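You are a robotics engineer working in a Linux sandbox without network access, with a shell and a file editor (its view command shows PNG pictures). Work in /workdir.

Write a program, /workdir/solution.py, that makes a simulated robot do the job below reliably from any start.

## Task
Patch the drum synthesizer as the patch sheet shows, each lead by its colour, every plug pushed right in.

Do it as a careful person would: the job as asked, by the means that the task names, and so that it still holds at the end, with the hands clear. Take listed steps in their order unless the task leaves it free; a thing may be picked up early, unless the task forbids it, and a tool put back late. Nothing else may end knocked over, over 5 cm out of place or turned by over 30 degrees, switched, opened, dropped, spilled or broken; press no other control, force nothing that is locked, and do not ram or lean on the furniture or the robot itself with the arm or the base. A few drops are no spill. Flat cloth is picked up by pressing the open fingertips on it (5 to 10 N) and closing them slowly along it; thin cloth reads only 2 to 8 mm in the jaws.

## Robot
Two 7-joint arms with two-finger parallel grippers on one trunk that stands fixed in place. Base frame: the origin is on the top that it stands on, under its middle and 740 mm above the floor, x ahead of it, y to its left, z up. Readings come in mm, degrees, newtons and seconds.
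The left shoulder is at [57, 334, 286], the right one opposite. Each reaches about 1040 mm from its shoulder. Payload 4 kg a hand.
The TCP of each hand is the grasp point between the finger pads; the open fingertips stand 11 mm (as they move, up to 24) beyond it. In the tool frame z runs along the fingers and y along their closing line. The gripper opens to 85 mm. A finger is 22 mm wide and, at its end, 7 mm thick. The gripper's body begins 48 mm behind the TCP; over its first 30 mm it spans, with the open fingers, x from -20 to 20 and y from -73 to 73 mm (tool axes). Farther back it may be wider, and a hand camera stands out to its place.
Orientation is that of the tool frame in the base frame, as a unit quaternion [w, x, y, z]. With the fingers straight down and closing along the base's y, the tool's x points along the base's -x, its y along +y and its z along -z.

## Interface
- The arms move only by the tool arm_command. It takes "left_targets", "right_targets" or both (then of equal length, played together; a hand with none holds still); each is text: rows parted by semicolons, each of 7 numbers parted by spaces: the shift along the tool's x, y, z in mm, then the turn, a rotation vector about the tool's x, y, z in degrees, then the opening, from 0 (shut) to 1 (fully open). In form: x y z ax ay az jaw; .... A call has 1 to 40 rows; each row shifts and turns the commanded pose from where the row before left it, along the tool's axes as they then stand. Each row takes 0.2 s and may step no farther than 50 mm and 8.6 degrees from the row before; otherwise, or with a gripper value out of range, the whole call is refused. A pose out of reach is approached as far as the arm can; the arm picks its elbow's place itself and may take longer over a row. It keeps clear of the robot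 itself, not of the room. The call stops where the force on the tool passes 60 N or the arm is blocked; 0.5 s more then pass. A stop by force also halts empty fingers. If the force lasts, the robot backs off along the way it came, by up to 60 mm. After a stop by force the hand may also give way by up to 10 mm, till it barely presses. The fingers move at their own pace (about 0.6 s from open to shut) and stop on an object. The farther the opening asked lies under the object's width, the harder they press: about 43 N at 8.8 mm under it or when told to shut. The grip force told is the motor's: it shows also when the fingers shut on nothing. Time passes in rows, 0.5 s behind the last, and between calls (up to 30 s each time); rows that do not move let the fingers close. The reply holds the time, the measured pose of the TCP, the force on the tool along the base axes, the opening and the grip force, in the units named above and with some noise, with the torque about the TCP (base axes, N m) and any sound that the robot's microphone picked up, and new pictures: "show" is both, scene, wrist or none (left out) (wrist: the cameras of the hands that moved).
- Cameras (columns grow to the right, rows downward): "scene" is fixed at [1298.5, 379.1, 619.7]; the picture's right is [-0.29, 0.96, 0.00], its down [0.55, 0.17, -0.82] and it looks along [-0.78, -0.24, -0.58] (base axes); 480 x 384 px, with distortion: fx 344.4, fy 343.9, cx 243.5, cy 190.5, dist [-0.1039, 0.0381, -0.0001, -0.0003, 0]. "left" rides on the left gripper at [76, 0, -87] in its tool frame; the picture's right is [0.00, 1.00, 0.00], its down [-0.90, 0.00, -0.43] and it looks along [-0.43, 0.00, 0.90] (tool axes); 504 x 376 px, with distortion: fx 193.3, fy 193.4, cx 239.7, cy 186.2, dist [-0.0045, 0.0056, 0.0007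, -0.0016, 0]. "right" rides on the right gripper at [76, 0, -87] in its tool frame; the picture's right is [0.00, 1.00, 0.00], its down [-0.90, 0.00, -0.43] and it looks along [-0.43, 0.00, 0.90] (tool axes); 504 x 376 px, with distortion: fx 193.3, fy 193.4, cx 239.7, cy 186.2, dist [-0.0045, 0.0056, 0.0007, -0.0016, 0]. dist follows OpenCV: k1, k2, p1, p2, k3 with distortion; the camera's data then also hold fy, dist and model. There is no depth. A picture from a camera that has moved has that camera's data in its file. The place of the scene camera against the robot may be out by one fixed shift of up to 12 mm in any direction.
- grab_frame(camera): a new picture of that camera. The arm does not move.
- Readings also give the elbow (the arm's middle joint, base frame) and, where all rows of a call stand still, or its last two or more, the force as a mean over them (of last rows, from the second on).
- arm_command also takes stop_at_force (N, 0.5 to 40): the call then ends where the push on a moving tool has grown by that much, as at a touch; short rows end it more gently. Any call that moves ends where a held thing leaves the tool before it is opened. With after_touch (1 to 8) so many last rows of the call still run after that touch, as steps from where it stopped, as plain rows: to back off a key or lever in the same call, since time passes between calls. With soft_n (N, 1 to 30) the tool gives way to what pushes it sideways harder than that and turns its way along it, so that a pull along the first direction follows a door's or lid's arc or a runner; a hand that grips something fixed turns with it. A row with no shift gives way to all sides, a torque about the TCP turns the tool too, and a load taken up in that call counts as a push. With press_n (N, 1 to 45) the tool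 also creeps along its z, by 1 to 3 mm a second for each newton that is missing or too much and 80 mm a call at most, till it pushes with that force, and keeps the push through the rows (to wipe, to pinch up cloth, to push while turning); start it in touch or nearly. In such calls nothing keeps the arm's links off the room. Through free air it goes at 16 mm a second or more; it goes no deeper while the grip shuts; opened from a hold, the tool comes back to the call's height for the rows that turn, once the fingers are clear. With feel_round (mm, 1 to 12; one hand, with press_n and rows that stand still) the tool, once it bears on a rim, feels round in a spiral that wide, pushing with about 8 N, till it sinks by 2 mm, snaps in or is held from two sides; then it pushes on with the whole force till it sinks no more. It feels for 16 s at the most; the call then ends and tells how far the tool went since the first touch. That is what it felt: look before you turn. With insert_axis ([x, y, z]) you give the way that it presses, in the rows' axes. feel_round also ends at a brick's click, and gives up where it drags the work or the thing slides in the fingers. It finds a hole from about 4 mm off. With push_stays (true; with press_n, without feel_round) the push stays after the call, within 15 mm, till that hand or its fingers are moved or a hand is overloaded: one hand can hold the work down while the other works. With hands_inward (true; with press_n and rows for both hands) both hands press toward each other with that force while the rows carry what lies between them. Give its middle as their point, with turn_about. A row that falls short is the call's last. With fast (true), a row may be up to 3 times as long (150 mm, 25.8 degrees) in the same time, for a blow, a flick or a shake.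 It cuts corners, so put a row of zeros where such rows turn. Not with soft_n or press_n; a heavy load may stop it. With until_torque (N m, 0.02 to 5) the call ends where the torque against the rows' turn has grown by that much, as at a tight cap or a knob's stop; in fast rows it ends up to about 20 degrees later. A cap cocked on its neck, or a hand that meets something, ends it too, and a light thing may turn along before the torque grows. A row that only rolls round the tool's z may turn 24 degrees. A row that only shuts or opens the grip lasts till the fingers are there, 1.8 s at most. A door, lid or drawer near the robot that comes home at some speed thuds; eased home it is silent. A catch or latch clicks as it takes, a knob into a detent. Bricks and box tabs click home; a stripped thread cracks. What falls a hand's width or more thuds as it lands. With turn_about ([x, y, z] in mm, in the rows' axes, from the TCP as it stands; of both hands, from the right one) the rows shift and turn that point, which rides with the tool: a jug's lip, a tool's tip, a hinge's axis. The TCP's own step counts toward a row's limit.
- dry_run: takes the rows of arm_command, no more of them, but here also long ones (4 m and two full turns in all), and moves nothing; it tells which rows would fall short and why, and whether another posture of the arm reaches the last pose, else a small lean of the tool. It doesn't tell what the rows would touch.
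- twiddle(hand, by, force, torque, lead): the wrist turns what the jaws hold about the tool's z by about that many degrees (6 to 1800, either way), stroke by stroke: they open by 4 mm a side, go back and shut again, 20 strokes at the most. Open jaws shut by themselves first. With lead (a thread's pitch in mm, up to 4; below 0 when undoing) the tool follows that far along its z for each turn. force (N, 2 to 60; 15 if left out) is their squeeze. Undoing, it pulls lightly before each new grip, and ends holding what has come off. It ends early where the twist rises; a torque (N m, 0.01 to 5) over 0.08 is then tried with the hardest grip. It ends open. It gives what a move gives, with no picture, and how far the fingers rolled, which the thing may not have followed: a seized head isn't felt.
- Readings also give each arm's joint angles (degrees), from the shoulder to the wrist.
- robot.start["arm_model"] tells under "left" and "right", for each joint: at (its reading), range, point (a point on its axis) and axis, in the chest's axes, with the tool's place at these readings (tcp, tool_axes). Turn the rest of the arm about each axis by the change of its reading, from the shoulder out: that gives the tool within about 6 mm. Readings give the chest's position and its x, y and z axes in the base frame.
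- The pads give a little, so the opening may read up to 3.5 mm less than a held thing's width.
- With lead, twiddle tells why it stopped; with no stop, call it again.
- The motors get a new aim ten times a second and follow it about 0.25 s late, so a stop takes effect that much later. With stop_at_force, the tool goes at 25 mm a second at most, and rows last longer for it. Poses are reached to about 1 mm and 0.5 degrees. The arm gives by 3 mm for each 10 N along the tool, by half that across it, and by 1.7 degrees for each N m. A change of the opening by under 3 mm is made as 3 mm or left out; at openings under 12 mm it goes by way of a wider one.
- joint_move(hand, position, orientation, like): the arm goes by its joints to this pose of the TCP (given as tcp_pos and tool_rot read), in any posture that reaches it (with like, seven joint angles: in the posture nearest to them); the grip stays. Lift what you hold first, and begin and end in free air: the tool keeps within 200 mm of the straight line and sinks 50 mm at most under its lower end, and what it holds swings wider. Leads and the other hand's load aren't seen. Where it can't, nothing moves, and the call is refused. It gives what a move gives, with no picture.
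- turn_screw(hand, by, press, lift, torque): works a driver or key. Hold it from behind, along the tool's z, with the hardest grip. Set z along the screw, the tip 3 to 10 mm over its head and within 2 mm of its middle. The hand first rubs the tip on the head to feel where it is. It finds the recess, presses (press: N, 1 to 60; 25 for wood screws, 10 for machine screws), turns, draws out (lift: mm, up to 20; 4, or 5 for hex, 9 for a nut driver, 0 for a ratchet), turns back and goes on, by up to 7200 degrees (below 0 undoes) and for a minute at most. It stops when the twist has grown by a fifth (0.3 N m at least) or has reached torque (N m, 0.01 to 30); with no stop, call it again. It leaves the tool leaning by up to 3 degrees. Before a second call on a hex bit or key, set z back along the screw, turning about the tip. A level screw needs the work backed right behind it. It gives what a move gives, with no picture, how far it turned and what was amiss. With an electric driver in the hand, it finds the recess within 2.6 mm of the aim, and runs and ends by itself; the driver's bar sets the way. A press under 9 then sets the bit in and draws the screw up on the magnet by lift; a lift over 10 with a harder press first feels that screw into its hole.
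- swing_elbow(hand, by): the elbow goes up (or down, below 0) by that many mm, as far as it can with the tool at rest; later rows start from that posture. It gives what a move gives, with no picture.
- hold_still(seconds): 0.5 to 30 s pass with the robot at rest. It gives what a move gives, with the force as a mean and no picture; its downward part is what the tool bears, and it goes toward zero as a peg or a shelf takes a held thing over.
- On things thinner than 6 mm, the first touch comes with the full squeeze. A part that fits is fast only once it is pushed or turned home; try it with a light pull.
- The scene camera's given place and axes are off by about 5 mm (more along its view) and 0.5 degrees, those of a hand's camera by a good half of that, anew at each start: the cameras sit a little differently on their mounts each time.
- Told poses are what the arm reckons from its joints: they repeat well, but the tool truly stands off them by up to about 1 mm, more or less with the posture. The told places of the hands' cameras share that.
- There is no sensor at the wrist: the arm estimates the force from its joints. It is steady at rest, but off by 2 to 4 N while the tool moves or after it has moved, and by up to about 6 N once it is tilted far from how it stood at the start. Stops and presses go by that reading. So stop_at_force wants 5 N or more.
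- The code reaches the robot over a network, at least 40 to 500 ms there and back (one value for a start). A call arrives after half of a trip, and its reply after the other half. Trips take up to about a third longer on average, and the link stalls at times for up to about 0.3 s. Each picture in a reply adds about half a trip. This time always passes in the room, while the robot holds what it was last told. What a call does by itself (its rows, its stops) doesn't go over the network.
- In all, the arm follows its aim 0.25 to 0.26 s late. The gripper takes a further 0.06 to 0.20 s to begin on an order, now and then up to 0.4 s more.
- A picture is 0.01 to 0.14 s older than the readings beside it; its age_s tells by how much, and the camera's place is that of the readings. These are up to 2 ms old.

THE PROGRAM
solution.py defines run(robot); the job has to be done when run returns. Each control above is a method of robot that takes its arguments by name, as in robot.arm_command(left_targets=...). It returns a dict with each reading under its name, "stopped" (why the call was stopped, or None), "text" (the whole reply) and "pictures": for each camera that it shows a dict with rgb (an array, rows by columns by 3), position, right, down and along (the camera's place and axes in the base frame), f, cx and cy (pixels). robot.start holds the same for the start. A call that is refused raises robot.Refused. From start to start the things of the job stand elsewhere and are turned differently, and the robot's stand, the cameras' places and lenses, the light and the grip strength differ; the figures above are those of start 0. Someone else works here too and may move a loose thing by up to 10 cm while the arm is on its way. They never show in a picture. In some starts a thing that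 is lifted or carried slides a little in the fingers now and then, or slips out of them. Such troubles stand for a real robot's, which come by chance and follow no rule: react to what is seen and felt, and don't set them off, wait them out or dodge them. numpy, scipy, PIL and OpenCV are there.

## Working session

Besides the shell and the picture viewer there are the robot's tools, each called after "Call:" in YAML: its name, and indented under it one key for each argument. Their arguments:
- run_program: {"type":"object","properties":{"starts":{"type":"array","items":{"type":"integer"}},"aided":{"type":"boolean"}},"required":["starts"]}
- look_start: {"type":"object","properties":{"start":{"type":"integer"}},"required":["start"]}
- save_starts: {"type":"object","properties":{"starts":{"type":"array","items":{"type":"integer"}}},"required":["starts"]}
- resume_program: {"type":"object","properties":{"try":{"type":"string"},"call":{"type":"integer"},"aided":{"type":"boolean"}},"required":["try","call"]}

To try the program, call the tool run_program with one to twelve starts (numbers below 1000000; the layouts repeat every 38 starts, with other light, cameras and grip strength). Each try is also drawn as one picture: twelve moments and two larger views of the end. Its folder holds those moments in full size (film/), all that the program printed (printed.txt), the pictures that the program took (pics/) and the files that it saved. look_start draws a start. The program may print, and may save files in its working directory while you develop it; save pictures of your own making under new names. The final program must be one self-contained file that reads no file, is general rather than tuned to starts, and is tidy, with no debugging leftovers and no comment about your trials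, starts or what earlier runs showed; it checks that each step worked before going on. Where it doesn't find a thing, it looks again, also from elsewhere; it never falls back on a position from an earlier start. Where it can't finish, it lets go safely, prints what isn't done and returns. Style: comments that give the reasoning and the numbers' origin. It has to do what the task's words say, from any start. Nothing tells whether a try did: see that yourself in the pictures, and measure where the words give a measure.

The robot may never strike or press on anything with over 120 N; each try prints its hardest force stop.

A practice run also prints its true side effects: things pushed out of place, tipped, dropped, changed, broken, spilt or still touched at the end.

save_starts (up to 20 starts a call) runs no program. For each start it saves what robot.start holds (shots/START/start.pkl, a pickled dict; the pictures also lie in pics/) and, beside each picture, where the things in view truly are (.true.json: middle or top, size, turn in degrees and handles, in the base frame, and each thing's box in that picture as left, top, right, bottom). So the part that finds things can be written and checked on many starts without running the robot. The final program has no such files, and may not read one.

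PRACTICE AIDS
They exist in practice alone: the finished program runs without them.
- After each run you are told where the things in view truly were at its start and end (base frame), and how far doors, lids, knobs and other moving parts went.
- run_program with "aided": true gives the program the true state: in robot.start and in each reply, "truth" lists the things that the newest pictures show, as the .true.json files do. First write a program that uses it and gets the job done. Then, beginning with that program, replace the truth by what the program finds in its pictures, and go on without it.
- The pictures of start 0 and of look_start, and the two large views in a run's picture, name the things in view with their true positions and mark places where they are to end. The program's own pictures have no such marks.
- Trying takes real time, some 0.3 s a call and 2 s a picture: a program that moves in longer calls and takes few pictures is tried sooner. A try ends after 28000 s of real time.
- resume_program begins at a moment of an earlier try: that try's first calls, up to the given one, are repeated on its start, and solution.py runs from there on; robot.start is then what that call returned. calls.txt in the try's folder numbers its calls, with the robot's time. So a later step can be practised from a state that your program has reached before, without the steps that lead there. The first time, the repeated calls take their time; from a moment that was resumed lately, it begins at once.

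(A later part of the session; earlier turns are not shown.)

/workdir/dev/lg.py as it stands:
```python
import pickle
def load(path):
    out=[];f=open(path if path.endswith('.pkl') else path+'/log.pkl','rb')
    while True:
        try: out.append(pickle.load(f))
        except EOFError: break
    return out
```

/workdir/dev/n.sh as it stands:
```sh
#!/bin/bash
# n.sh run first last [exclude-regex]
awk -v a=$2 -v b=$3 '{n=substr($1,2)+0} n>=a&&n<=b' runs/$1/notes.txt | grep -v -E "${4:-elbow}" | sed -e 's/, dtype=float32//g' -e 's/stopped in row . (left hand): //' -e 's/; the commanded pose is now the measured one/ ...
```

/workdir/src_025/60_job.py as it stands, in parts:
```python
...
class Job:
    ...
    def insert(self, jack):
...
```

Call:
run_program:
  starts: [47,49,50,51,53,54,55,56,57,58,59,63]

```text
start 47: the program ran to its end; ended at 2403 s after 993 calls; force stops 5, the hardest at 64 N; side effects: none; picture: runs/025_start47/film.png
truly, at the start (base frame, mm): synth lead middle [585.0, 469.0, 3.0]; synth lead plug middle [682.0, 348.0, 7.0], turned 45.0 degrees; synth lead plug middle [677.0, 407.0, 7.0], turned 45.0 degrees; synth lead middle [453.0, 67.0, 14.0]; synth lead plug middle [546.0, -58.0, 18.0], turned 43.0 degrees; synth lead plug middle [542.0, 2.0, 18.0], turned 43.0 degrees; synth lead middle [343.0, -35.0, 14.0]; synth lead plug middle [436.0, -160.0, 18.0], turned 43.0 degrees; synth lead plug middle [432.0, -101.0, 18.0], turned 43.0 degrees; synth lead middle [398.0, 16.0, 14.0]; synth lead plug middle [491.0, -109.0, 18.0], turned 43.0 degrees; synth lead plug middle [487.0, -50.0, 18.0], turned 43.0 degrees; synth lead middle [578.0, 589.0, 3.0]; synth lead plug middle [672.0, 465.0, 7.0], turned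 43.0 degrees; synth lead plug middle [668.0, 524.0, 7.0], turned 43.0 degrees; synth lead middle [288.0, -86.0, 14.0]
truly, at the end (base frame, mm): synth lead middle [487.0, 196.0, 128.0]; synth lead plug middle [573.0, 179.0, 65.0], turned -50.0 degrees; synth lead plug middle [532.0, 141.0, 65.0], turned -97.0 degrees; synth lead middle [694.0, 179.0, 85.0]; synth lead plug middle [614.0, 217.0, 65.0], turned -79.0 degrees; synth lead plug middle [636.0, 112.0, 65.0], turned -74.0 degrees; synth lead middle [597.0, 235.0, 94.0]; synth lead plug middle [656.0, 256.0, 65.0], turned -81.0 degrees; synth lead plug middle [605.0, 146.0, 65.0], turned -44.0 degrees; synth lead middle [638.0, 253.0, 100.0]; synth lead plug middle [687.0, 222.0, 65.0], turned -108.0 degrees; synth lead plug middle [646.0, 184.0, 65.0], turned -38.0 degrees; synth lead middle [601.0, 153.0, 116.0]; synth lead plug middle [708.0, 116.0, 65.0], turned -49.0 degrees; synth lead plug middle [564.0, 107.0, 65.0], turned -174.0 degrees; synth lead middle [679.0, 216.0, 122.0]
6 troubles; Not done: the purple plug in module 4, jack 4 is not right in. ; real 4122 cpu 62

start 49: the program ran to its end; ended at 2739 s after 1185 calls; force stops 2, the hardest at 60 N; side effects: none; picture: runs/025_start49/film.png
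truly, at the start (base frame, mm): synth lead middle [560.0, 467.0, 3.0]; synth lead plug middle [676.0, 365.0, 7.0], turned 55.0 degrees; synth lead plug middle [660.0, 423.0, 7.0], turned 55.0 degrees; synth lead middle [409.0, 31.0, 14.0]; synth lead plug middle [510.0, -87.0, 18.0], turned 47.0 degrees; synth lead plug middle [502.0, -28.0, 18.0], turned 47.0 degrees; synth lead middle [306.0, -78.0, 14.0]; synth lead plug middle [407.0, -197.0, 18.0], turned 47.0 degrees; synth lead plug middle [399.0, -137.0, 18.0], turned 47.0 degrees; synth lead middle [358.0, -24.0, 14.0]; synth lead plug middle [458.0, -142.0, 18.0], turned 47.0 degrees; synth lead plug middle [451.0, -83.0, 18.0], turned 47.0 degrees; synth lead middle [587.0, 553.0, 3.0]; synth lead plug middle [711.0, 459.0, 7.0], turned 59.0 degrees; synth lead plug middle [691.0, 515.0, 7.0], turned 59.0 degrees; synth lead middle [255.0, -133.0, 14.0]
truly, at the end (base frame, mm): synth lead middle [436.0, 157.0, 96.0]; synth lead plug middle [521.0, 151.0, 65.0], turned -37.0 degrees; synth lead plug middle [483.0, 110.0, 65.0], turned -123.0 degrees; synth lead middle [625.0, 142.0, 96.0]; synth lead plug middle [560.0, 192.0, 65.0], turned -100.0 degrees; synth lead plug middle [588.0, 88.0, 65.0], turned -65.0 degrees; synth lead middle [515.0, 164.0, 89.0]; synth lead plug middle [575.0, 162.0, 70.0], turned -23.0 degrees; synth lead plug middle [555.0, 120.0, 65.0], turned -35.0 degrees; synth lead middle [559.0, 180.0, 82.0]; synth lead plug middle [593.0, 160.0, 65.0], turned -38.0 degrees; synth lead plug middle [632.0, 201.0, 65.0], turned 168.0 degrees; synth lead middle [557.0, 90.0, 96.0]; synth lead plug middle [660.0, 97.0, 65.0], turned -39.0 degrees; synth lead plug middle [516.0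, 79.0, 65.0], turned -162.0 degrees; synth lead middle [632.0, 136.0, 90.0]
9 troubles; Not done: the yellow plug in module 4, jack 1 is missing. ; real 5575 cpu 71

start 50: the program ran to its end; ended at 2002 s after 851 calls; force stops 6, the hardest at 82 N; side effects: none; picture: runs/025_start50/film.png
truly, at the start (base frame, mm): synth lead middle [541.0, 501.0, 3.0]; synth lead plug middle [661.0, 403.0, 7.0], turned 57.0 degrees; synth lead plug middle [643.0, 460.0, 7.0], turned 57.0 degrees; synth lead middle [447.0, 77.0, 14.0]; synth lead plug middle [545.0, -43.0, 18.0], turned 45.0 degrees; synth lead plug middle [539.0, 16.0, 18.0], turned 45.0 degrees; synth lead middle [341.0, -29.0, 14.0]; synth lead plug middle [439.0, -150.0, 18.0], turned 45.0 degrees; synth lead plug middle [433.0, -91.0, 18.0], turned 45.0 degrees; synth lead middle [394.0, 24.0, 14.0]; synth lead plug middle [492.0, -97.0, 18.0], turned 45.0 degrees; synth lead plug middle [486.0, -37.0, 18.0], turned 45.0 degrees; synth lead middle [659.0, 497.0, 3.0]; synth lead plug middle [779.0, 400.0, 7.0], turned 57.0 degrees; synth lead plug middle [761.0, 457.0, 7.0], turned 57.0 degrees; synth lead middle [288.0, -82.0, 14.0]
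truly, at the end (base frame, mm): synth lead middle [475.0, 201.0, 133.0]; synth lead plug middle [562.0, 195.0, 65.0], turned -48.0 degrees; synth lead plug middle [523.0, 155.0, 65.0], turned -117.0 degrees; synth lead middle [682.0, 206.0, 88.0]; synth lead plug middle [601.0, 235.0, 65.0], turned -79.0 degrees; synth lead plug middle [627.0, 130.0, 65.0], turned -72.0 degrees; synth lead middle [585.0, 248.0, 97.0]; synth lead plug middle [641.0, 275.0, 65.0], turned -81.0 degrees; synth lead plug middle [595.0, 163.0, 65.0], turned -51.0 degrees; synth lead middle [613.0, 261.0, 88.0]; synth lead plug middle [674.0, 242.0, 65.0], turned -113.0 degrees; synth lead plug middle [634.0, 202.0, 65.0], turned -38.0 degrees; synth lead middle [600.0, 168.0, 115.0]; synth lead plug middle [699.0, 137.0, 65.0], turned -53.0 degrees; synth lead plug middle [555.0, 123.0, 65.0], turned -158.0 degrees; synth lead middle [669.0, 236.0, 106.0]
0 troubles; Every lead is patched. ; real 4102 cpu 54

start 51: the program ran to its end; ended at 1419 s after 717 calls; force stops 2, the hardest at 67 N; side effects: none; picture: runs/025_start51/film.png
truly, at the start (base frame, mm): synth lead middle [513.0, 516.0, 3.0]; synth lead plug middle [612.0, 397.0, 7.0], turned 46.0 degrees; synth lead plug middle [605.0, 456.0, 7.0], turned 46.0 degrees; synth lead middle [436.0, 44.0, 14.0]; synth lead plug middle [532.0, -77.0, 18.0], turned 45.0 degrees; synth lead plug middle [527.0, -18.0, 18.0], turned 45.0 degrees; synth lead middle [329.0, -61.0, 14.0]; synth lead plug middle [426.0, -183.0, 18.0], turned 45.0 degrees; synth lead plug middle [420.0, -124.0, 18.0], turned 45.0 degrees; synth lead middle [383.0, -9.0, 14.0]; synth lead plug middle [479.0, -130.0, 18.0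], turned 45.0 degrees; synth lead plug middle [474.0, -71.0, 18.0], turned 45.0 degrees; synth lead middle [592.0, 527.0, 3.0]; synth lead plug middle [685.0, 402.0, 7.0], turned 43.0 degrees; synth lead plug middle [682.0, 462.0, 7.0], turned 43.0 degrees; synth lead middle [276.0, -114.0, 14.0]
truly, at the end (base frame, mm): synth lead middle [509.0, 92.0, 77.0]; synth lead plug middle [552.0, 160.0, 65.0], turned -47.0 degrees; synth lead plug middle [513.0, 121.0, 65.0], turned -57.0 degrees; synth lead middle [677.0, 162.0, 90.0]; synth lead plug middle [592.0, 200.0, 65.0], turned -69.0 degrees; synth lead plug middle [617.0, 95.0, 65.0], turned -74.0 degrees; synth lead middle [582.0, 217.0, 95.0]; synth lead plug middle [632.0, 239.0, 65.0], turned -93.0 degrees; synth lead plug middle [585.0, 128.0, 65.0], turned -46.0 degrees; synth lead middle [602.0, 235.0, 90.0]; synth lead plug middle [625.0, 167.0, 65.0], turned -40.0 degrees; synth lead plug middle [664.0, 206.0, 65.0], turned -180.0 degrees; synth lead middle [578.0, 129.0, 111.0]; synth lead plug middle [689.0, 102.0, 65.0], turned -51.0 degrees; synth lead plug middle [545.0, 88.0, 65.0], turned -159.0 degrees; synth lead middle [643.0, 183.0, 121.0]
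0 troubles; Every lead is patched. ; real 3111 cpu 49

start 53: the program ran to its end; ended at 1869 s after 880 calls; force stops 3, the hardest at 60 N; side effects: none; picture: runs/025_start53/film.png
truly, at the start (base frame, mm): synth lead middle [503.0, 429.0, 3.0]; synth lead plug middle [630.0, 340.0, 7.0], turned 61.0 degrees; synth lead plug middle [608.0, 396.0, 7.0], turned 61.0 degrees; synth lead middle [415.0, 31.0, 14.0]; synth lead plug middle [515.0, -88.0, 18.0], turned 46.0 degrees; synth lead plug middle [508.0, -29.0, 18.0], turned 46.0 degrees; synth lead middle [312.0, -77.0, 14.0]; synth lead plug middle [411.0, -196.0, 18.0], turned 46.0 degrees; synth lead plug middle [404.0, -137.0, 18.0], turned 46.0 degrees; synth lead middle [364.0, -23.0, 14.0]; synth lead plug middle [463.0, -142.0, 18.0], turned 46.0 degrees; synth lead plug middle [456.0, -83.0, 18.0], turned 46.0 degrees; synth lead middle [594.0, 488.0, 3.0]; synth lead plug middle [705.0, 380.0, 7.0], turned 52.0 degrees; synth lead plug middle [692.0, 438.0, 7.0], turned 52.0 degrees; synth lead middle [260.0, -131.0, 14.0]
truly, at the end (base frame, mm): synth lead middle [444.0, 153.0, 143.0]; synth lead plug middle [529.0, 150.0, 65.0], turned -48.0 degrees; synth lead plug middle [490.0, 110.0, 65.0], turned -124.0 degrees; synth lead middle [610.0, 184.0, 94.0]; synth lead plug middle [567.0, 191.0, 65.0], turned -7.0 degrees; synth lead plug middle [595.0, 87.0, 65.0], turned -65.0 degrees; synth lead middle [546.0, 203.0, 91.0]; synth lead plug middle [606.0, 231.0, 65.0], turned -75.0 degrees; synth lead plug middle [562.0, 119.0, 65.0], turned -41.0 degrees; synth lead middle [588.0, 224.0, 88.0]; synth lead plug middle [639.0, 200.0, 65.0], turned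 -134.0 degrees; synth lead plug middle [601.0, 159.0, 65.0], turned -34.0 degrees; synth lead middle [553.0, 110.0, 100.0]; synth lead plug middle [667.0, 95.0, 65.0], turned -46.0 degrees; synth lead plug middle [523.0, 78.0, 65.0], turned -161.0 degrees; synth lead middle [649.0, 197.0, 111.0]
2 troubles; Every lead is patched. ; real 4326 cpu 53

start 54: the program ran to its end; ended at 2148 s after 986 calls; force stops 1, the hardest at 61 N; side effects: none; picture: runs/025_start54/film.png
truly, at the start (base frame, mm): synth lead middle [544.0, 474.0, 3.0]; synth lead plug middle [668.0, 382.0, 7.0], turned 59.0 degrees; synth lead plug middle [648.0, 438.0, 7.0], turned 59.0 degrees; synth lead middle [438.0, 67.0, 14.0]; synth lead plug middle [535.0, -54.0, 18.0], turned 45.0 degrees; synth lead plug middle [529.0, 6.0, 18.0], turned 45.0 degrees; synth lead middle [332.0, -39.0, 14.0]; synth lead plug middle [429.0, -160.0, 18.0], turned 45.0 degrees; synth lead plug middle [423.0, -101.0, 18.0], turned 45.0 degrees; synth lead middle [385.0, 14.0, 14.0]; synth lead plug middle [482.0, -107.0, 18.0], turned 45.0 degrees; synth lead plug middle [476.0, -48.0, 18.0], turned 45.0 degrees; synth lead middle [655.0, 454.0, 3.0]; synth lead plug middle [790.0, 377.0, 7.0], turned 80.0 degrees; synth lead plug middle [752.0, 423.0, 7.0], turned 80.0 degrees; synth lead middle [279.0, -92.0, 14.0]
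truly, at the end (base frame, mm): synth lead middle [466.0, 190.0, 124.0]; synth lead plug middle [554.0, 184.0, 65.0], turned -49.0 degrees; synth lead plug middle [514.0, 145.0, 65.0], turned -82.0 degrees; synth lead middle [676.0, 188.0, 89.0]; synth lead plug middle [593.0, 224.0, 65.0], turned -79.0 degrees; synth lead plug middle [619.0, 120.0, 65.0], turned -75.0 degrees; synth lead middle [579.0, 241.0, 95.0]; synth lead plug middle [633.0, 264.0, 65.0], turned -89.0 degrees; synth lead plug middle [586.0, 152.0, 65.0], turned -50.0 degrees; synth lead middle [619.0, 264.0, 99.0]; synth lead plug middle [665.0, 231.0, 65.0], turned -104.0 degrees; synth lead plug middle [626.0, 192.0, 65.0], turned -39.0 degrees; synth lead middle [722.0, 257.0, 70.0]; synth lead plug middle [691.0, 127.0, 65.0], turned -57.0 degrees; synth lead plug middle [753.0, 438.0, 7.0], turned -168.0 degrees; synth lead middle [667.0, 211.0, 126.0]
5 troubles; Not done: the white plug in module 1, jack 2 is missing. ; real 3831 cpu 61

start 55: the program ran to its end; ended at 1700 s after 746 calls; force stops 1, the hardest at 60 N; side effects: none; picture: runs/025_start55/film.png
truly, at the start (base frame, mm): synth lead middle [594.0, 494.0, 3.0]; synth lead plug middle [660.0, 354.0, 7.0], turned 31.0 degrees; synth lead plug middle [668.0, 413.0, 7.0], turned 31.0 degrees; synth lead middle [424.0, 49.0, 14.0]; synth lead plug middle [516.0, -76.0, 18.0], turned 43.0 degrees; synth lead plug middle [512.0, -16.0, 18.0], turned 43.0 degrees; synth lead middle [314.0, -53.0, 14.0]; synth lead plug middle [406.0, -178.0, 18.0], turned 43.0 degrees; synth lead plug middle [403.0, -118.0, 18.0], turned 43.0 degrees; synth lead middle [369.0, -2.0, 14.0]; synth lead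 plug middle [461.0, -127.0, 18.0], turned 43.0 degrees; synth lead plug middle [458.0, -67.0, 18.0], turned 43.0 degrees; synth lead middle [588.0, 597.0, 3.0]; synth lead plug middle [682.0, 473.0, 7.0], turned 43.0 degrees; synth lead plug middle [678.0, 533.0, 7.0], turned 43.0 degrees; synth lead middle [259.0, -104.0, 14.0]
truly, at the end (base frame, mm): synth lead middle [469.0, 126.0, 79.0]; synth lead plug middle [544.0, 161.0, 65.0], turned -52.0 degrees; synth lead plug middle [503.0, 123.0, 65.0], turned -62.0 degrees; synth lead middle [666.0, 160.0, 86.0]; synth lead plug middle [585.0, 199.0, 65.0], turned -79.0 degrees; synth lead plug middle [606.0, 94.0, 65.0], turned -76.0 degrees; synth lead middle [574.0, 217.0, 95.0]; synth lead plug middle [626.0, 238.0, 65.0], turned -94.0 degrees; synth lead plug middle [575.0, 128.0, 65.0], turned -51.0 degrees; synth lead middle [610.0, 235.0, 96.0]; synth lead plug middle [657.0, 204.0, 65.0], turned -125.0 degrees; synth lead plug middle [616.0, 166.0, 65.0], turned -42.0 degrees; synth lead middle [581.0, 114.0, 114.0]; synth lead plug middle [679.0, 98.0, 65.0], turned -61.0 degrees; synth lead plug middle [534.0, 90.0, 65.0], turned -145.0 degrees; synth lead middle [663.0, 200.0, 119.0]
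0 troubles; Every lead is patched. ; real 3631 cpu 47

start 56: the program ran to its end; ended at 3137 s after 1457 calls; force stops 3, the hardest at 79 N; side effects: none; picture: runs/025_start56/film.png
truly, at the start (base frame, mm): synth lead middle [523.0, 462.0, 3.0]; synth lead plug middle [664.0, 397.0, 7.0], turned 72.0 degrees; synth lead plug middle [632.0, 447.0, 7.0], turned 72.0 degrees; synth lead middle [449.0, 67.0, 14.0]; synth lead plug middle [550.0, -51.0, 18.0], turned 47.0 degrees; synth lead plug middle [542.0, 8.0, 18.0], turned 46.0 degrees; synth lead middle [346.0, -41.0, 14.0]; synth lead plug middle [446.0, -160.0, 18.0], turned 47.0 degrees; synth lead plug middle [439.0, -101.0, 18.0], turned 46.0 degrees; synth lead middle [398.0, 13.0, 14.0]; synth lead plug middle [498.0, -106.0, 18.0], turned 47.0 degrees; synth lead plug middle [491.0, -46.0, 18.0], turned 46.0 degrees; synth lead middle [664.0, 535.0, 3.0]; synth lead plug middle [767.0, 419.0, 7.0], turned 48.0 degrees; synth lead plug middle [758.0, 478.0, 7.0], turned 48.0 degrees; synth lead middle [294.0, -96.0, 14.0]
truly, at the end (base frame, mm): synth lead middle [518.0, 120.0, 83.0]; synth lead plug middle [562.0, 187.0, 65.0], turned -43.0 degrees; synth lead plug middle [524.0, 147.0, 65.0], turned -33.0 degrees; synth lead middle [685.0, 194.0, 89.0]; synth lead plug middle [601.0, 228.0, 65.0], turned -76.0 degrees; synth lead plug middle [629.0, 124.0, 65.0], turned -70.0 degrees; synth lead middle [589.0, 244.0, 96.0]; synth lead plug middle [639.0, 269.0, 65.0], turned -81.0 degrees; synth lead plug middle [595.0, 156.0, 65.0], turned -51.0 degrees; synth lead middle [624.0, 266.0, 98.0]; synth lead plug middle [673.0, 237.0, 65.0], turned -121.0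 degrees; synth lead plug middle [634.0, 196.0, 65.0], turned -34.0 degrees; synth lead middle [776.0, 272.0, 78.0]; synth lead plug middle [701.0, 133.0, 65.0], turned -53.0 degrees; synth lead plug middle [910.0, 400.0, -28.0], turned 149.0 degrees; synth lead middle [664.0, 229.0, 117.0]
10 troubles; Not done: the white plug in module 1, jack 2 is missing. ; real 4566 cpu 189

start 57: the program ran to its end; ended at 2158 s after 935 calls; force stops 4, the hardest at 81 N; side effects: none; picture: runs/025_start57/film.png
truly, at the start (base frame, mm): synth lead middle [258.0, 543.0, 3.0]; synth lead plug middle [408.0, 504.0, 7.0], turned 81.0 degrees; synth lead plug middle [369.0, 548.0, 7.0], turned 81.0 degrees; synth lead middle [462.0, 132.0, 14.0]; synth lead plug middle [616.0, 117.0, 18.0], turned 91.0 degrees; synth lead plug middle [570.0, 154.0, 18.0], turned 91.0 degrees; synth lead middle [463.0, -18.0, 14.0]; synth lead plug middle [618.0, -33.0, 18.0], turned 91.0 degrees; synth lead plug middle [572.0, 4.0, 18.0], turned 91.0 degrees; synth lead middle [463.0, 57.0, 14.0]; synth lead plug middle [617.0, 42.0, 18.0], turned 91.0 degrees; synth lead plug middle [571.0, 79.0, 18.0], turned 91.0 degrees; synth lead middle [259.0, 629.0, 3.0]; synth lead plug middle [414.0, 624.0, 7.0], turned 95.0 degrees; synth lead plug middle [365.0, 658.0, 7.0], turned 95.0 degrees; synth lead middle [464.0, -93.0, 14.0]
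truly, at the end (base frame, mm): synth lead middle [402.0, 236.0, 101.0]; synth lead plug middle [459.0, 296.0, 65.0], turned -14.0 degrees; synth lead plug middle [460.0, 240.0, 65.0], turned -118.0 degrees; synth lead middle [557.0, 378.0, 96.0]; synth lead plug middle [458.0, 352.0, 65.0], turned -61.0 degrees; synth lead plug middle [551.0, 297.0, 65.0], turned -46.0 degrees; synth lead middle [467.0, 333.0, 88.0]; synth lead plug middle [505.0, 297.0, 65.0], turned -32.0 degrees; synth lead plug middle [458.0, 408.0, 65.0], turned -154.0 degrees; synth lead middle [474.0, 361.0, 91.0]; synth lead plug middle [504.0, 353.0, 65.0], turned -28.0 degrees; synth lead plug middle [504.0, 409.0, 65.0], turned -178.0 degrees; synth lead middle [512.0, 356.0, 129.0]; synth lead plug middle [506.0, 241.0, 65.0], turned 29.0 degrees; synth lead plug middle [596.0, 354.0, 65.0], turned -2.0 degrees; synth lead middle [549.0, 352.0, 116.0]
4 troubles; Every lead is patched. ; real 4649 cpu 54

start 58: the program ran to its end; ended at 3441 s after 1636 calls; force stops 0; side effects: none; picture: runs/025_start58/film.png
truly, at the start (base frame, mm): synth lead middle [579.0, 522.0, 3.0]; synth lead plug middle [626.0, 374.0, 7.0], turned 24.0 degrees; synth lead plug middle [642.0, 431.0, 7.0], turned 24.0 degrees; synth lead middle [421.0, 40.0, 14.0]; synth lead plug middle [512.0, -85.0, 18.0], turned 42.0 degrees; synth lead plug middle [509.0, -26.0, 18.0], turned 42.0 degrees; synth lead middle [309.0, -60.0, 14.0]; synth lead plug middle [401.0, -186.0, 18.0], turned 42.0 degrees; synth lead plug middle [398.0, -127.0, 18.0], turned 42.0 degrees; synth lead middle [365.0, -10.0, 14.0]; synth lead plug middle [456.0, -136.0, 18.0], turned 42.0 degrees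; synth lead plug middle [453.0, -76.0, 18.0], turned 42.0 degrees; synth lead middle [649.0, 452.0, 7.0]; synth lead plug middle [789.0, 395.0, 7.0], turned 68.0 degrees; synth lead plug middle [761.0, 447.0, 7.0], turned 68.0 degrees; synth lead middle [254.0, -111.0, 14.0]
truly, at the end (base frame, mm): synth lead middle [514.0, 192.0, 85.0]; synth lead plug middle [563.0, 178.0, 65.0], turned -45.0 degrees; synth lead plug middle [524.0, 137.0, 65.0], turned -150.0 degrees; synth lead middle [685.0, 183.0, 82.0]; synth lead plug middle [602.0, 218.0, 65.0], turned -78.0 degrees; synth lead plug middle [630.0, 114.0, 65.0], turned -80.0 degrees; synth lead middle [600.0, 209.0, 81.0]; synth lead plug middle [596.0, 146.0, 69.0], turned -48.0 degrees; synth lead plug middle [641.0, 259.0, 66.0], turned 154.0 degrees; synth lead middle [627.0, 254.0, 88.0]; synth lead plug middle [674.0, 227.0, 65.0], turned -121.0 degrees; synth lead plug middle [635.0, 186.0, 65.0], turned -37.0 degrees; synth lead middle [589.0, 140.0, 100.0]; synth lead plug middle [701.0, 123.0, 65.0], turned 63.0 degrees; synth lead plug middle [558.0, 105.0, 65.0], turned 150.0 degrees; synth lead middle [675.0, 217.0, 101.0]
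15 troubles; Not done: the yellow plug in module 2, jack 2 is missing. ; real 7081 cpu 100

start 59: the program ran to its end; ended at 1584 s after 736 calls; force stops 2, the hardest at 60 N; side effects: none; picture: runs/025_start59/film.png
truly, at the start (base frame, mm): synth lead middle [528.0, 536.0, 3.0]; synth lead plug middle [598.0, 398.0, 7.0], turned 33.0 degrees; synth lead plug middle [605.0, 457.0, 7.0], turned 33.0 degrees; synth lead middle [432.0, 43.0, 14.0]; synth lead plug middle [530.0, -77.0, 18.0], turned 45.0 degrees; synth lead plug middle [524.0, -18.0, 18.0], turned 45.0 degrees; synth lead middle [327.0, -63.0, 14.0]; synth lead plug middle [424.0, -184.0, 18.0], turned 45.0 degrees; synth lead plug middle [418.0, -125.0, 18.0], turned 45.0 degrees; synth lead middle [380.0, -10.0, 14.0]; synth lead plug middle [477.0, -131.0, 18.0], turned 45.0 degrees; synth lead plug middle [471.0, -72.0, 18.0], turned 45.0 degrees; synth lead middle [673.0, 530.0, 3.0]; synth lead plug middle [710.0, 380.0, 7.0], turned 20.0 degrees; synth lead plug middle [730.0, 436.0, 7.0], turned 20.0 degrees; synth lead middle [274.0, -117.0, 14.0]
truly, at the end (base frame, mm): synth lead middle [500.0, 95.0, 76.0]; synth lead plug middle [547.0, 161.0, 65.0], turned -44.0 degrees; synth lead plug middle [508.0, 121.0, 65.0], turned -36.0 degrees; synth lead middle [670.0, 164.0, 89.0]; synth lead plug middle [587.0, 200.0, 65.0], turned -79.0 degrees; synth lead plug middle [613.0, 96.0, 65.0], turned -75.0 degrees; synth lead middle [568.0, 216.0, 94.0]; synth lead plug middle [626.0, 240.0, 65.0], turned -87.0 degrees; synth lead plug middle [580.0, 128.0, 65.0], turned -45.0 degrees; synth lead middle [604.0, 233.0, 98.0]; synth lead plug middle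 [659.0, 208.0, 65.0], turned -124.0 degrees; synth lead plug middle [620.0, 168.0, 65.0], turned -33.0 degrees; synth lead middle [574.0, 137.0, 108.0]; synth lead plug middle [685.0, 103.0, 65.0], turned -38.0 degrees; synth lead plug middle [541.0, 88.0, 65.0], turned -163.0 degrees; synth lead middle [658.0, 202.0, 119.0]
0 troubles; Every lead is patched. ; real 3451 cpu 46

start 63: the program ran to its end; ended at 1575 s after 752 calls; force stops 1, the hardest at 70 N; side effects: none; picture: runs/025_start63/film.png
truly, at the start (base frame, mm): synth lead middle [566.0, 438.0, 5.0]; synth lead plug middle [668.0, 323.0, 7.0], turned -142.0 degrees; synth lead plug middle [660.0, 389.0, 7.0], turned -115.0 degrees; synth lead middle [433.0, 49.0, 14.0]; synth lead plug middle [534.0, -69.0, 18.0], turned 47.0 degrees; synth lead plug middle [526.0, -10.0, 18.0], turned 47.0 degrees; synth lead middle [331.0, -60.0, 14.0]; synth lead plug middle [432.0, -178.0, 18.0], turned 47.0 degrees; synth lead plug middle [424.0, -119.0, 18.0], turned 47.0 degrees; synth lead middle [382.0, -6.0, 14.0]; synth lead plug middle [483.0, -124.0, 18.0], turned 47.0 degrees; synth lead plug middle [475.0, -64.0, 18.0], turned 47.0 degrees; synth lead middle [653.0, 479.0, 3.0]; synth lead plug middle [777.0, 388.0, 7.0], turned 57.0 degrees; synth lead plug middle [758.0, 442.0, 7.0], turned 61.0 degrees; synth lead middle [279.0, -115.0, 14.0]
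truly, at the end (base frame, mm): synth lead middle [482.0, 161.0, 75.0]; synth lead plug middle [545.0, 170.0, 65.0], turned 137.0 degrees; synth lead plug middle [507.0, 129.0, 65.0], turned 161.0 degrees; synth lead middle [671.0, 177.0, 92.0]; synth lead plug middle [583.0, 211.0, 65.0], turned -85.0 degrees; synth lead plug middle [612.0, 107.0, 65.0], turned -59.0 degrees; synth lead middle [579.0, 224.0, 95.0]; synth lead plug middle [621.0, 252.0, 65.0], turned -106.0 degrees; synth lead plug middle [578.0, 138.0, 65.0], turned -51.0 degrees; synth lead middle [640.0, 247.0, 100.0]; synth lead plug middle [655.0, 220.0, 65.0], turned -137.0 degrees; synth lead plug middle [617.0, 179.0, 65.0], turned -46.0 degrees; synth lead middle [578.0, 160.0, 108.0]; synth lead plug middle [684.0, 116.0, 65.0], turned -51.0 degrees; synth lead plug middle [540.0, 98.0, 65.0], turned 166.0 degrees; synth lead middle [660.0, 216.0, 114.0]
1 troubles; Every lead is patched. ; real 3432 cpu 48
```

```bash
cd /workdir; for s in 47 49 54 56 58 53 57 63; do echo == $s; grep -E "TROUBLE|recover" runs/025_start$s/notes.txt | cut -c1-150; done
```

```text
== 47
#480 1007s TROUBLE purple left hand out of reach, approached as far as the arm can: row 1 (row 1: joint 4 at its end (1 is at the shoulder); short by 
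#779 1776s TROUBLE (3, 3) there is no way to the plug
#830 1930s TROUBLE (3, 3) there is no way to the plug
#881 2084s TROUBLE (3, 3) there is no way to the plug
#932 2237s TROUBLE (3, 3) there is no way to the plug
#983 2391s TROUBLE (3, 3) there is no way to the plug
== 49
#870 1992s TROUBLE yellow something holds the hand back
#959 2162s TROUBLE yellow the pin does not find the jack
#974 2192s   recover there is no free place to lay the plug
#998 2257s TROUBLE yellow the hand did not get down
#1016 2314s TROUBLE yellow left hand out of reach, approached as far as the arm can: row 13 (row 13: joint 6, 7 at its end (1 is at the shoulder); sho
#1041 2367s TROUBLE yellow left hand out of reach, approached as far as the arm can: row 12 (row 12: joint 6, 7 at its end (1 is at the shoulder); sho
#1066 2424s TROUBLE yellow left hand out of reach, approached as far as the arm can: row 12 (row 12: joint 6, 7 at its end (1 is at the shoulder); sho
#1091 2473s TROUBLE yellow left hand out of reach, approached as far as the arm can: row 12 (row 12: joint 6, 7 at its end (1 is at the shoulder); sho
#1116 2524s TROUBLE yellow left hand out of reach, approached as far as the arm can: row 12 (row 12: joint 6, 7 at its end (1 is at the shoulder); sho
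#1141 2575s TROUBLE yellow left hand out of reach, approached as far as the arm can: row 12 (row 12: joint 6, 7 at its end (1 is at the shoulder); sho
== 54
#656 1424s TROUBLE white something holds the hand back
#720 1542s TROUBLE white something holds the hand back
#789 1670s TROUBLE white something holds the hand back
#852 1796s TROUBLE white something holds the hand back
#911 1918s TROUBLE white the plug is not in the fingers
== 56
#692 1452s TROUBLE white the plug is not in the fingers
#782 1653s TROUBLE white the plug is no longer where it was
#861 1832s TROUBLE white the plug is not in the fingers
#933 1981s TROUBLE white the plug is no longer where it was
#1017 2140s TROUBLE white no loose white plug is in sight
#1097 2315s TROUBLE white the plug is no longer where it was
#1178 2504s TROUBLE white the plug is not in the fingers
#1256 2655s TROUBLE white no loose white plug is in sight
#1331 2798s TROUBLE white left hand out of reach, approached as far as the arm can: row 8 (row 8: joint 7 at its end (1 is at the shoulder); short by 
#1420 2982s TROUBLE white the plug is no longer where it was
== 58
#1123 2212s TROUBLE (1, 1) the plug is not in its jack
#1173 2309s TROUBLE yellow the plug is no longer where it was
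#1217 2408s TROUBLE yellow the plug is no longer where it was
#1241 2465s TROUBLE yellow the plug is no longer where it was
#1261 2512s TROUBLE yellow the plug is no longer where it was
#1293 2587s TROUBLE yellow the plug is no longer where it was
#1348 2640s TROUBLE yellow something holds the hand back
#1403 2663s   recover there is no free place to lay the plug
#1432 2723s TROUBLE yellow the plug is no longer where it was
#1458 2772s TROUBLE yellow the plug is no longer where it was
#1479 2819s TROUBLE yellow the plug is no longer where it was
#1503 2873s TROUBLE yellow the plug is no longer where it was
#1534 3008s TROUBLE the jacks are hidden
#1565 3147s TROUBLE the jacks are hidden
#1596 3278s TROUBLE the jacks are hidden
#1627 3419s TROUBLE the jacks are hidden
== 53
#108 190s TROUBLE blue the plug has folded up in the fingers
#789 1583s TROUBLE white the plug is not in the fingers
== 57
#362 829s TROUBLE purple left hand out of reach, approached as far as the arm can: row 1 (row 1: joint 7 at its end (1 is at the shoulder); short by 1
#437 1015s TROUBLE purple left hand out of reach, approached as far as the arm can: row 6 (row 6: the arm is stretched; short by 5.0 mm and 1.0 degree
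#479 1078s TROUBLE purple stopped in row 1 (left hand): the arm was blocked (forearm on something outside); the commanded pose is now the measured one
#732 1595s TROUBLE white left hand out of reach, approached as far as the arm can: row 1 (row 1: joint 6, 7 at its end (1 is at the shoulder); short b
== 63
#519 985s TROUBLE red the plug is no longer where it was
```

```bash
cd /workdir; grep -n "step white" runs/025_start54/notes.txt | head -3; n=$(grep "step white" runs/025_start54/notes.txt | head -1 | cut -d' ' -f1 | tr -d '#'); dev/n.sh 025_start54 $n 2000 "elbow|touch|press|stop F|inspect \(" 220 | head -70
```

```text
190:#584 1266s === step white
207:#637 1383s === step white
217:#661 1436s === step white
#584 1266s === step white
#593 1280s seen white [(5.4, ([355., 22., 7.]), 31, 0, ([2.9, 3. ])), (5.3, ([359., -38., 7.]), 35, -1, ([2.9, 3.1]))]
#595 1280s plan direct 0 Grasp(lean=63, skew=0, flipped=False, handle='barrel', bite=(6.461646773299632))
#599 1291s take white [355.1 22.9 7.1] [ 97.7 -21.4 -0.5] [ 1. -0.4 -0. ] [2.7]
#602 1298s grip 14.10 37.6 6.35 [ 0.3 -0.2 0.2] [ 0.1 1. -1.4]
#605 1302s carry (2, 3) -125.00 190.00 0 []
#608 1319s follow 3 True [2.9 1.2] -0.59 0.22
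#608 1319s held white [-1.3 -0.4 -2.3] [ 1.2 1.4 -3.7] -3.64
#611 1323s follow 2 True [1.6 0.9] 0.33 0.09
#611 1323s held white [-1. 0.1 -2. ] [-0.1 0.2 -2.4] -1.23
#615 1332s entry (2, 3) -28.23 [ 0.1 0.1 -19.3] [-0.2 -0.7 0. ] [ 0.2 -1.2 1.1] 14.10 it sank and bears again, or is held from
#621 1340s stop F [692.1 127.7 122.7] -143.38 -0.11 [0.5 0.2 1.1] to [691.7 127.7 106.5]
#632 1371s stop F [691.9 127.6 112.7] -143.17 0.11 [-0.1 0.8 1.6] to [691.7 127.7 106.5]
#637 1383s === step white
#649 1404s seen white [(5.5, ([357., 67., 8.]), 117, 4, ([3.1, 2.8]))]
#651 1404s plan direct 0 Grasp(lean=63, skew=0, flipped=False, handle='barrel', bite=(7.69830534268368))
#655 1422s stop the arm was blocked (upper arm on someth [809.4 336.1 235.1] 71.63 58.54 [ 0.6 -1.7 -0.4] to [808.5 335.2 82.8]
#656 1424s stop the arm was blocked (upper arm on someth [809.4 334.8 229.8] 71.62 58.03 [ 0.6 -2.7 -2.7] to [808.5 335.2 82.8]
#656 1424s TROUBLE white something holds the hand back
#660 1429s unfold from [807.6 335.7 324.4] [ 22.3 73.2 96.9 2.4 -36.6 100. -76.1]
#661 1436s unfolded [592.6 138.5 400.7] [ 8.5 26.2 -13.3 58.1 -0.7 82.4 24.9]
#661 1436s === step white
#672 1453s seen white [(5.5, ([357., 66., 11.]), 115, 7, ([2.9, 2.8]))]
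#683 1453s plan barrel 0 Grasp(lean=40, skew=0, flipped=False, handle='barrel', bite=(9.0))
#687 1473s take white [356.6 64.9 11. ] [ 28.3 95.1 -12.5] [-0.9 0.3 -0. ] [2.7]
#690 1479s grip 14.10 38.2 8.58 [ 0. -0.1 0.8] [ 1.5 -1.1 -0.3]
#692 1483s lay [375. 0. 7.] 117.69 25
#697 1497s === step white
#709 1521s seen white [(5.4, ([376., 5., 10.]), 129, 9, ([2.8, 2.9]))]
#715 1521s plan direct 0 Grasp(lean=58, skew=0, flipped=False, handle='barrel', bite=(9.0))
#718 1537s take white [376.1 3.7 9.7] [ 2.3 98.7 -16.1] [-1.3 0.8 -0.1] [2.8]
#719 1540s stop the arm was blocked (upper arm on someth [784.7 394.2 108.8] 85.92 48.31 [ 1.7 -0.7 0.2] to [781.6 393.7 49.8]
#720 1542s stop the arm was blocked (upper arm on someth [786.2 394.6 115.5] 86.81 48.69 [ 1.4 -0.7 0.2] to [781.6 393.7 49.8]
#720 1542s TROUBLE white something holds the hand back
#727 1553s unfold from [754.8 392.8 325. ] [ 16.6 74.9 -35.7 1.1 -81.7 -108.9 95.6]
#728 1565s unfolded [593.2 138.3 400.3] [ 7.1 26.7 -16. 57.6 0.9 82.8 24.1]
#728 1565s === step white
#739 1582s seen white [(5.4, ([377., 6., 9.]), 131, 6, ([2.9, 2.8]))]
#742 1582s plan barrel 0 Grasp(lean=20, skew=0, flipped=False, handle='barrel', bite=(9.0))
#745 1597s take white [375.9 4.2 9.4] [ 2.2 99.4 -11.2] [-1.4 0.5 -0.1] [2.7]
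#748 1603s grip 13.70 38.4 8.99 [0.2 0. 0.3] [0.6 0.3 0.5]
#750 1607s lay [375. -30. 7.] 122.57 25
#756 1622s === step white
#768 1643s seen white [(5.4, ([372., -22., 9.]), 144, 6, ([2.9, 2.9]))]
#784 1643s plan direct 0 Grasp(lean=58, skew=-10, flipped=False, handle='barrel', bite=(8.826300446179076))
#787 1663s take white [371.8 -23.2 9. ] [-14.4 98.4 -10. ] [-1.6 0.7 -0.1] [2.9]
#788 1666s stop the arm was blocked (upper arm on someth [763.6 408.5 78.8] 88.67 51.95 [ 1.3 -1.9 0.2] to [759.4 408.6 48.4]
#789 1670s stop the arm was blocked (upper arm on someth [764.4 411.3 79.1] 88.56 52.02 [ 1.4 -1.5 0.5] to [759.4 408.6 48.4]
#789 1670s TROUBLE white something holds the hand back
#795 1681s unfold from [734.1 408. 325.2] [ 9.3 66.4 -38.9 16.9 -91.4 -110.9 86.8]
#796 1693s unfolded [593.2 138.7 399.8] [ 8.2 26.4 -13.9 57.9 -0.4 82.6 24.8]
#796 1693s === step white
#806 1707s seen white [(5.4, ([372., -21., 9.]), 144, 5, ([2.8, 2.8]))]
#809 1707s plan barrel 0 Grasp(lean=20, skew=0, flipped=False, handle='barrel', bite=(9.0))
#814 1726s take white [371.5 -21.9 9.3] [-13.1 98.7 -9.5] [-1. -0.3 0. ] [2.7]
#817 1733s grip 14.10 37.5 9.25 [ 0.9 0.8 -0. ] [ 1.2 -1. -0.1]
#819 1736s lay [375. -60. 7.] 126.97 25
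#825 1751s === step white
#837 1772s seen white [(5.5, ([362., -42., 10.]), 148, 9, ([3., 3.]))]
#846 1772s plan direct 0 Grasp(lean=63, skew=-10, flipped=False, handle='barrel', bite=(9.0))
#850 1790s take white [361.9 -43.7 9.5] [-25.4 95.4 -15.6] [-1.4 0.7 -0.2] [2.9]
#851 1793s stop the arm was blocked (upper arm on someth [742.5 418.3 96. ] 94.85 53.81 [ 0.5 -1.3 -0.9] to [739.8 416.5 48.2]
#852 1796s stop the arm was blocked (upper arm on someth [744. 416.9 94.3] 94.96 53.54 [ 0.6 -1.1 -0.2] to [739.8 416.5 48.2]
#852 1796s TROUBLE white something holds the hand back
#858 1807s unfold from [713.4 413.5 325.5] [ 10.8 68.3 -32.5 12.3 -94.6 -114.8 85.8]
#859 1818s unfolded [592.9 138.7 400.1] [ 8.5 26.5 -13.4 57.7 -0.4 82.9 24.7]
#859 1818s === step white
#869 1832s seen white [(5.4, ([363., -42., 9.]), 149, 8, ([2.9, 2.9]))]
#872 1832s plan barrel 0 Grasp(lean=20, skew=0, flipped=False, handle='barrel', bite=(9.0))
#877 1849s take white [361.7 -42.9 8.9] [-25.4 95.7 -13.8] [-1.5 -0.2 -0. ] [2.8]
```

View /workdir/runs/025_start54/film.png

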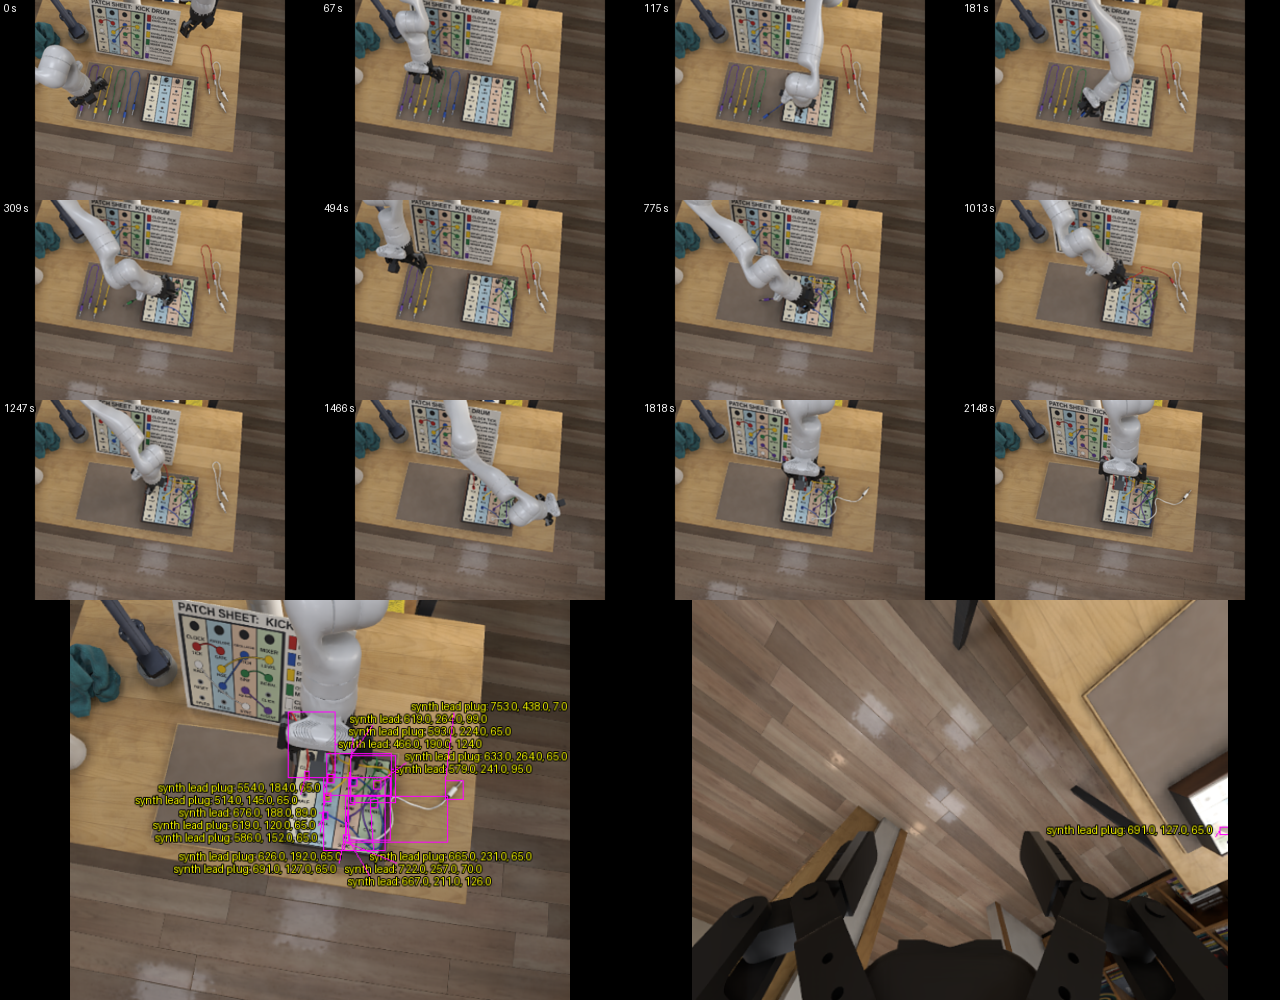

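```bash
cd /workdir; python - <<'E'
import sys;sys.path.insert(0,'dev')
from lg import load
import numpy as np
np.set_printoptions(precision=0,suppress=True,linewidth=200)
L=load('runs/025_start54')
for i in [649,651,652,653,654,655,656,715,716,717,718,719,720,785,786,787,788,789,850,851]:
    n,k,r=L[i]
    print(i,n,np.array(r.get('left_tcp_pos',[])),np.array(r.get('left_elbow',[])),np.array(r.get('left_joint angles',[])),(r.get('stopped') or '')[:120])
E
head -1 runs/025_start54/states.txt | cut -c1-400; cat dev/pics.py
```

```text
649 grab_frame [] [] [] 
651 dry_run [] [] [] 
652 arm_command [678. 392. 240.] [273. 456. 626.] [-29.  36.  -6.  88. -54.  52. 103.] 
653 arm_command [808. 336. 324.] [431. 165. 397.] [ 26.  74.  99.  10. -37.  96. -73.] 
654 arm_command [807. 336. 284.] [421. 130. 371.] [ 31.  78.  99.  22. -36.  89. -72.] 
655 arm_command [809. 336. 235.] [415. 110. 340.] [ 34.  82.  99.  29. -38.  84. -74.] stopped in row 9 (left hand): the arm was blocked (upper arm on something outside); the commanded pose is now the measur
656 arm_command [809. 335. 230.] [415. 110. 340.] [ 34.  82.  98.  29. -37.  84. -74.] stopped in row 3 (left hand): the arm was blocked (upper arm on something outside); the commanded pose is now the measur
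715 dry_run [] [] [] 
716 arm_command [782. 394. 150.] [469. 279. 369.] [   8.   79.  -43.   19.  -91. -100.   77.] 
717 arm_command [783. 393.  91.] [475. 284. 341.] [  7.  83. -43.  22. -91. -96.  72.] 
718 grab_frame [] [] [] 
719 arm_command [785. 394. 109.] [474. 280. 346.] [  8.  82. -43.  20. -91. -97.  73.] stopped in row 3 (left hand): the arm was blocked (upper arm on something outside); the commanded pose is now the measur
720 arm_command [786. 395. 116.] [473. 274. 343.] [  9.  83. -43.  17. -90. -98.  74.] stopped in row 2 (left hand): the arm was blocked (upper arm on something outside); the commanded pose is now the measur
785 arm_command [761. 409. 151.] [468. 290. 379.] [   7.   78.  -40.   26.  -92. -102.   70.] 
786 arm_command [762. 407.  88.] [475. 287. 341.] [  7.  83. -39.  25. -92. -99.  66.] 
787 grab_frame [] [] [] 
788 arm_command [764. 408.  79.] [475. 293. 342.] [  6.  83. -40.  28. -92. -97.  64.] stopped in row 7 (left hand): the arm was blocked (upper arm on something outside); the commanded pose is now the measur
789 arm_command [764. 411.  79.] [475. 294. 343.] [  6.  83. -40.  28. -92. -97.  64.] stopped in row 6 (left hand): the arm was blocked (upper arm on something outside); the commanded pose is now the measur
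850 grab_frame [] [] [] 
851 arm_command [742. 418.  96.] [474. 282. 343.] [   8.   83.  -33.   24.  -98. -102.   64.] stopped in row 4 (left hand): the arm was blocked (upper arm on something outside); the commanded pose is now the measur
29 blue {'panel': ([512.8578565349903, 145.2667378510366, 61.0], 44.958178990605965), 'board': ([512.8578565349903, 145.2667378510366, 61.0], 44.958178990605965), 'sheet': ([112.72352394253576, 126.44008664660618, 165.4161651975897], 42.476474656396135, 31.072839010818242), 'seated': {}, 'lying': {'red': [([639.811760134882, 443.84397562558235, 7.586763211436682], [0.8583725467057686, -0.511319609
import sys;sys.path.insert(0,'/workdir/dev')
from lg import load
import cv2,numpy as np
# pics.py run first last [cols scale] : montage of pictures by call number; or run list a,b,c
run=sys.argv[1];L=load('/workdir/runs/'+run)
if ',' in sys.argv[2]: idx=[int(x) for x in sys.argv[2].split(',') if x];rest=sys.argv[3:]
else: idx=range(int(sys.argv[2]),min(len(L),int(sys.argv[3])+1));rest=sys.argv[4:]
cols,sc=(int(rest[0]),float(rest[1])) if rest else (4,0.95);ims=[]
for i in idx:
    n,k,r=L[i]
    for name,p in r.get('pictures',{}).items():
        c=np.zeros((384,504,3),np.uint8);im=p['rgb'][:,:,::-1];c[:im.shape[0],:im.shape[1]]=im
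        c=cv2.resize(c,None,fx=sc,fy=sc,interpolation=cv2.INTER_CUBIC);cv2.putText(c,f'{i} {name}',(5,18),0,0.55,(0,255,255),2);ims.append(c)
while len(ims)%cols: ims.append(ims[0]*0)
cv2.imwrite('/workdir/v/a.png',np.vstack([np.hstack(ims[i:i+cols]) for i in range(0,len(ims),cols)]))
```

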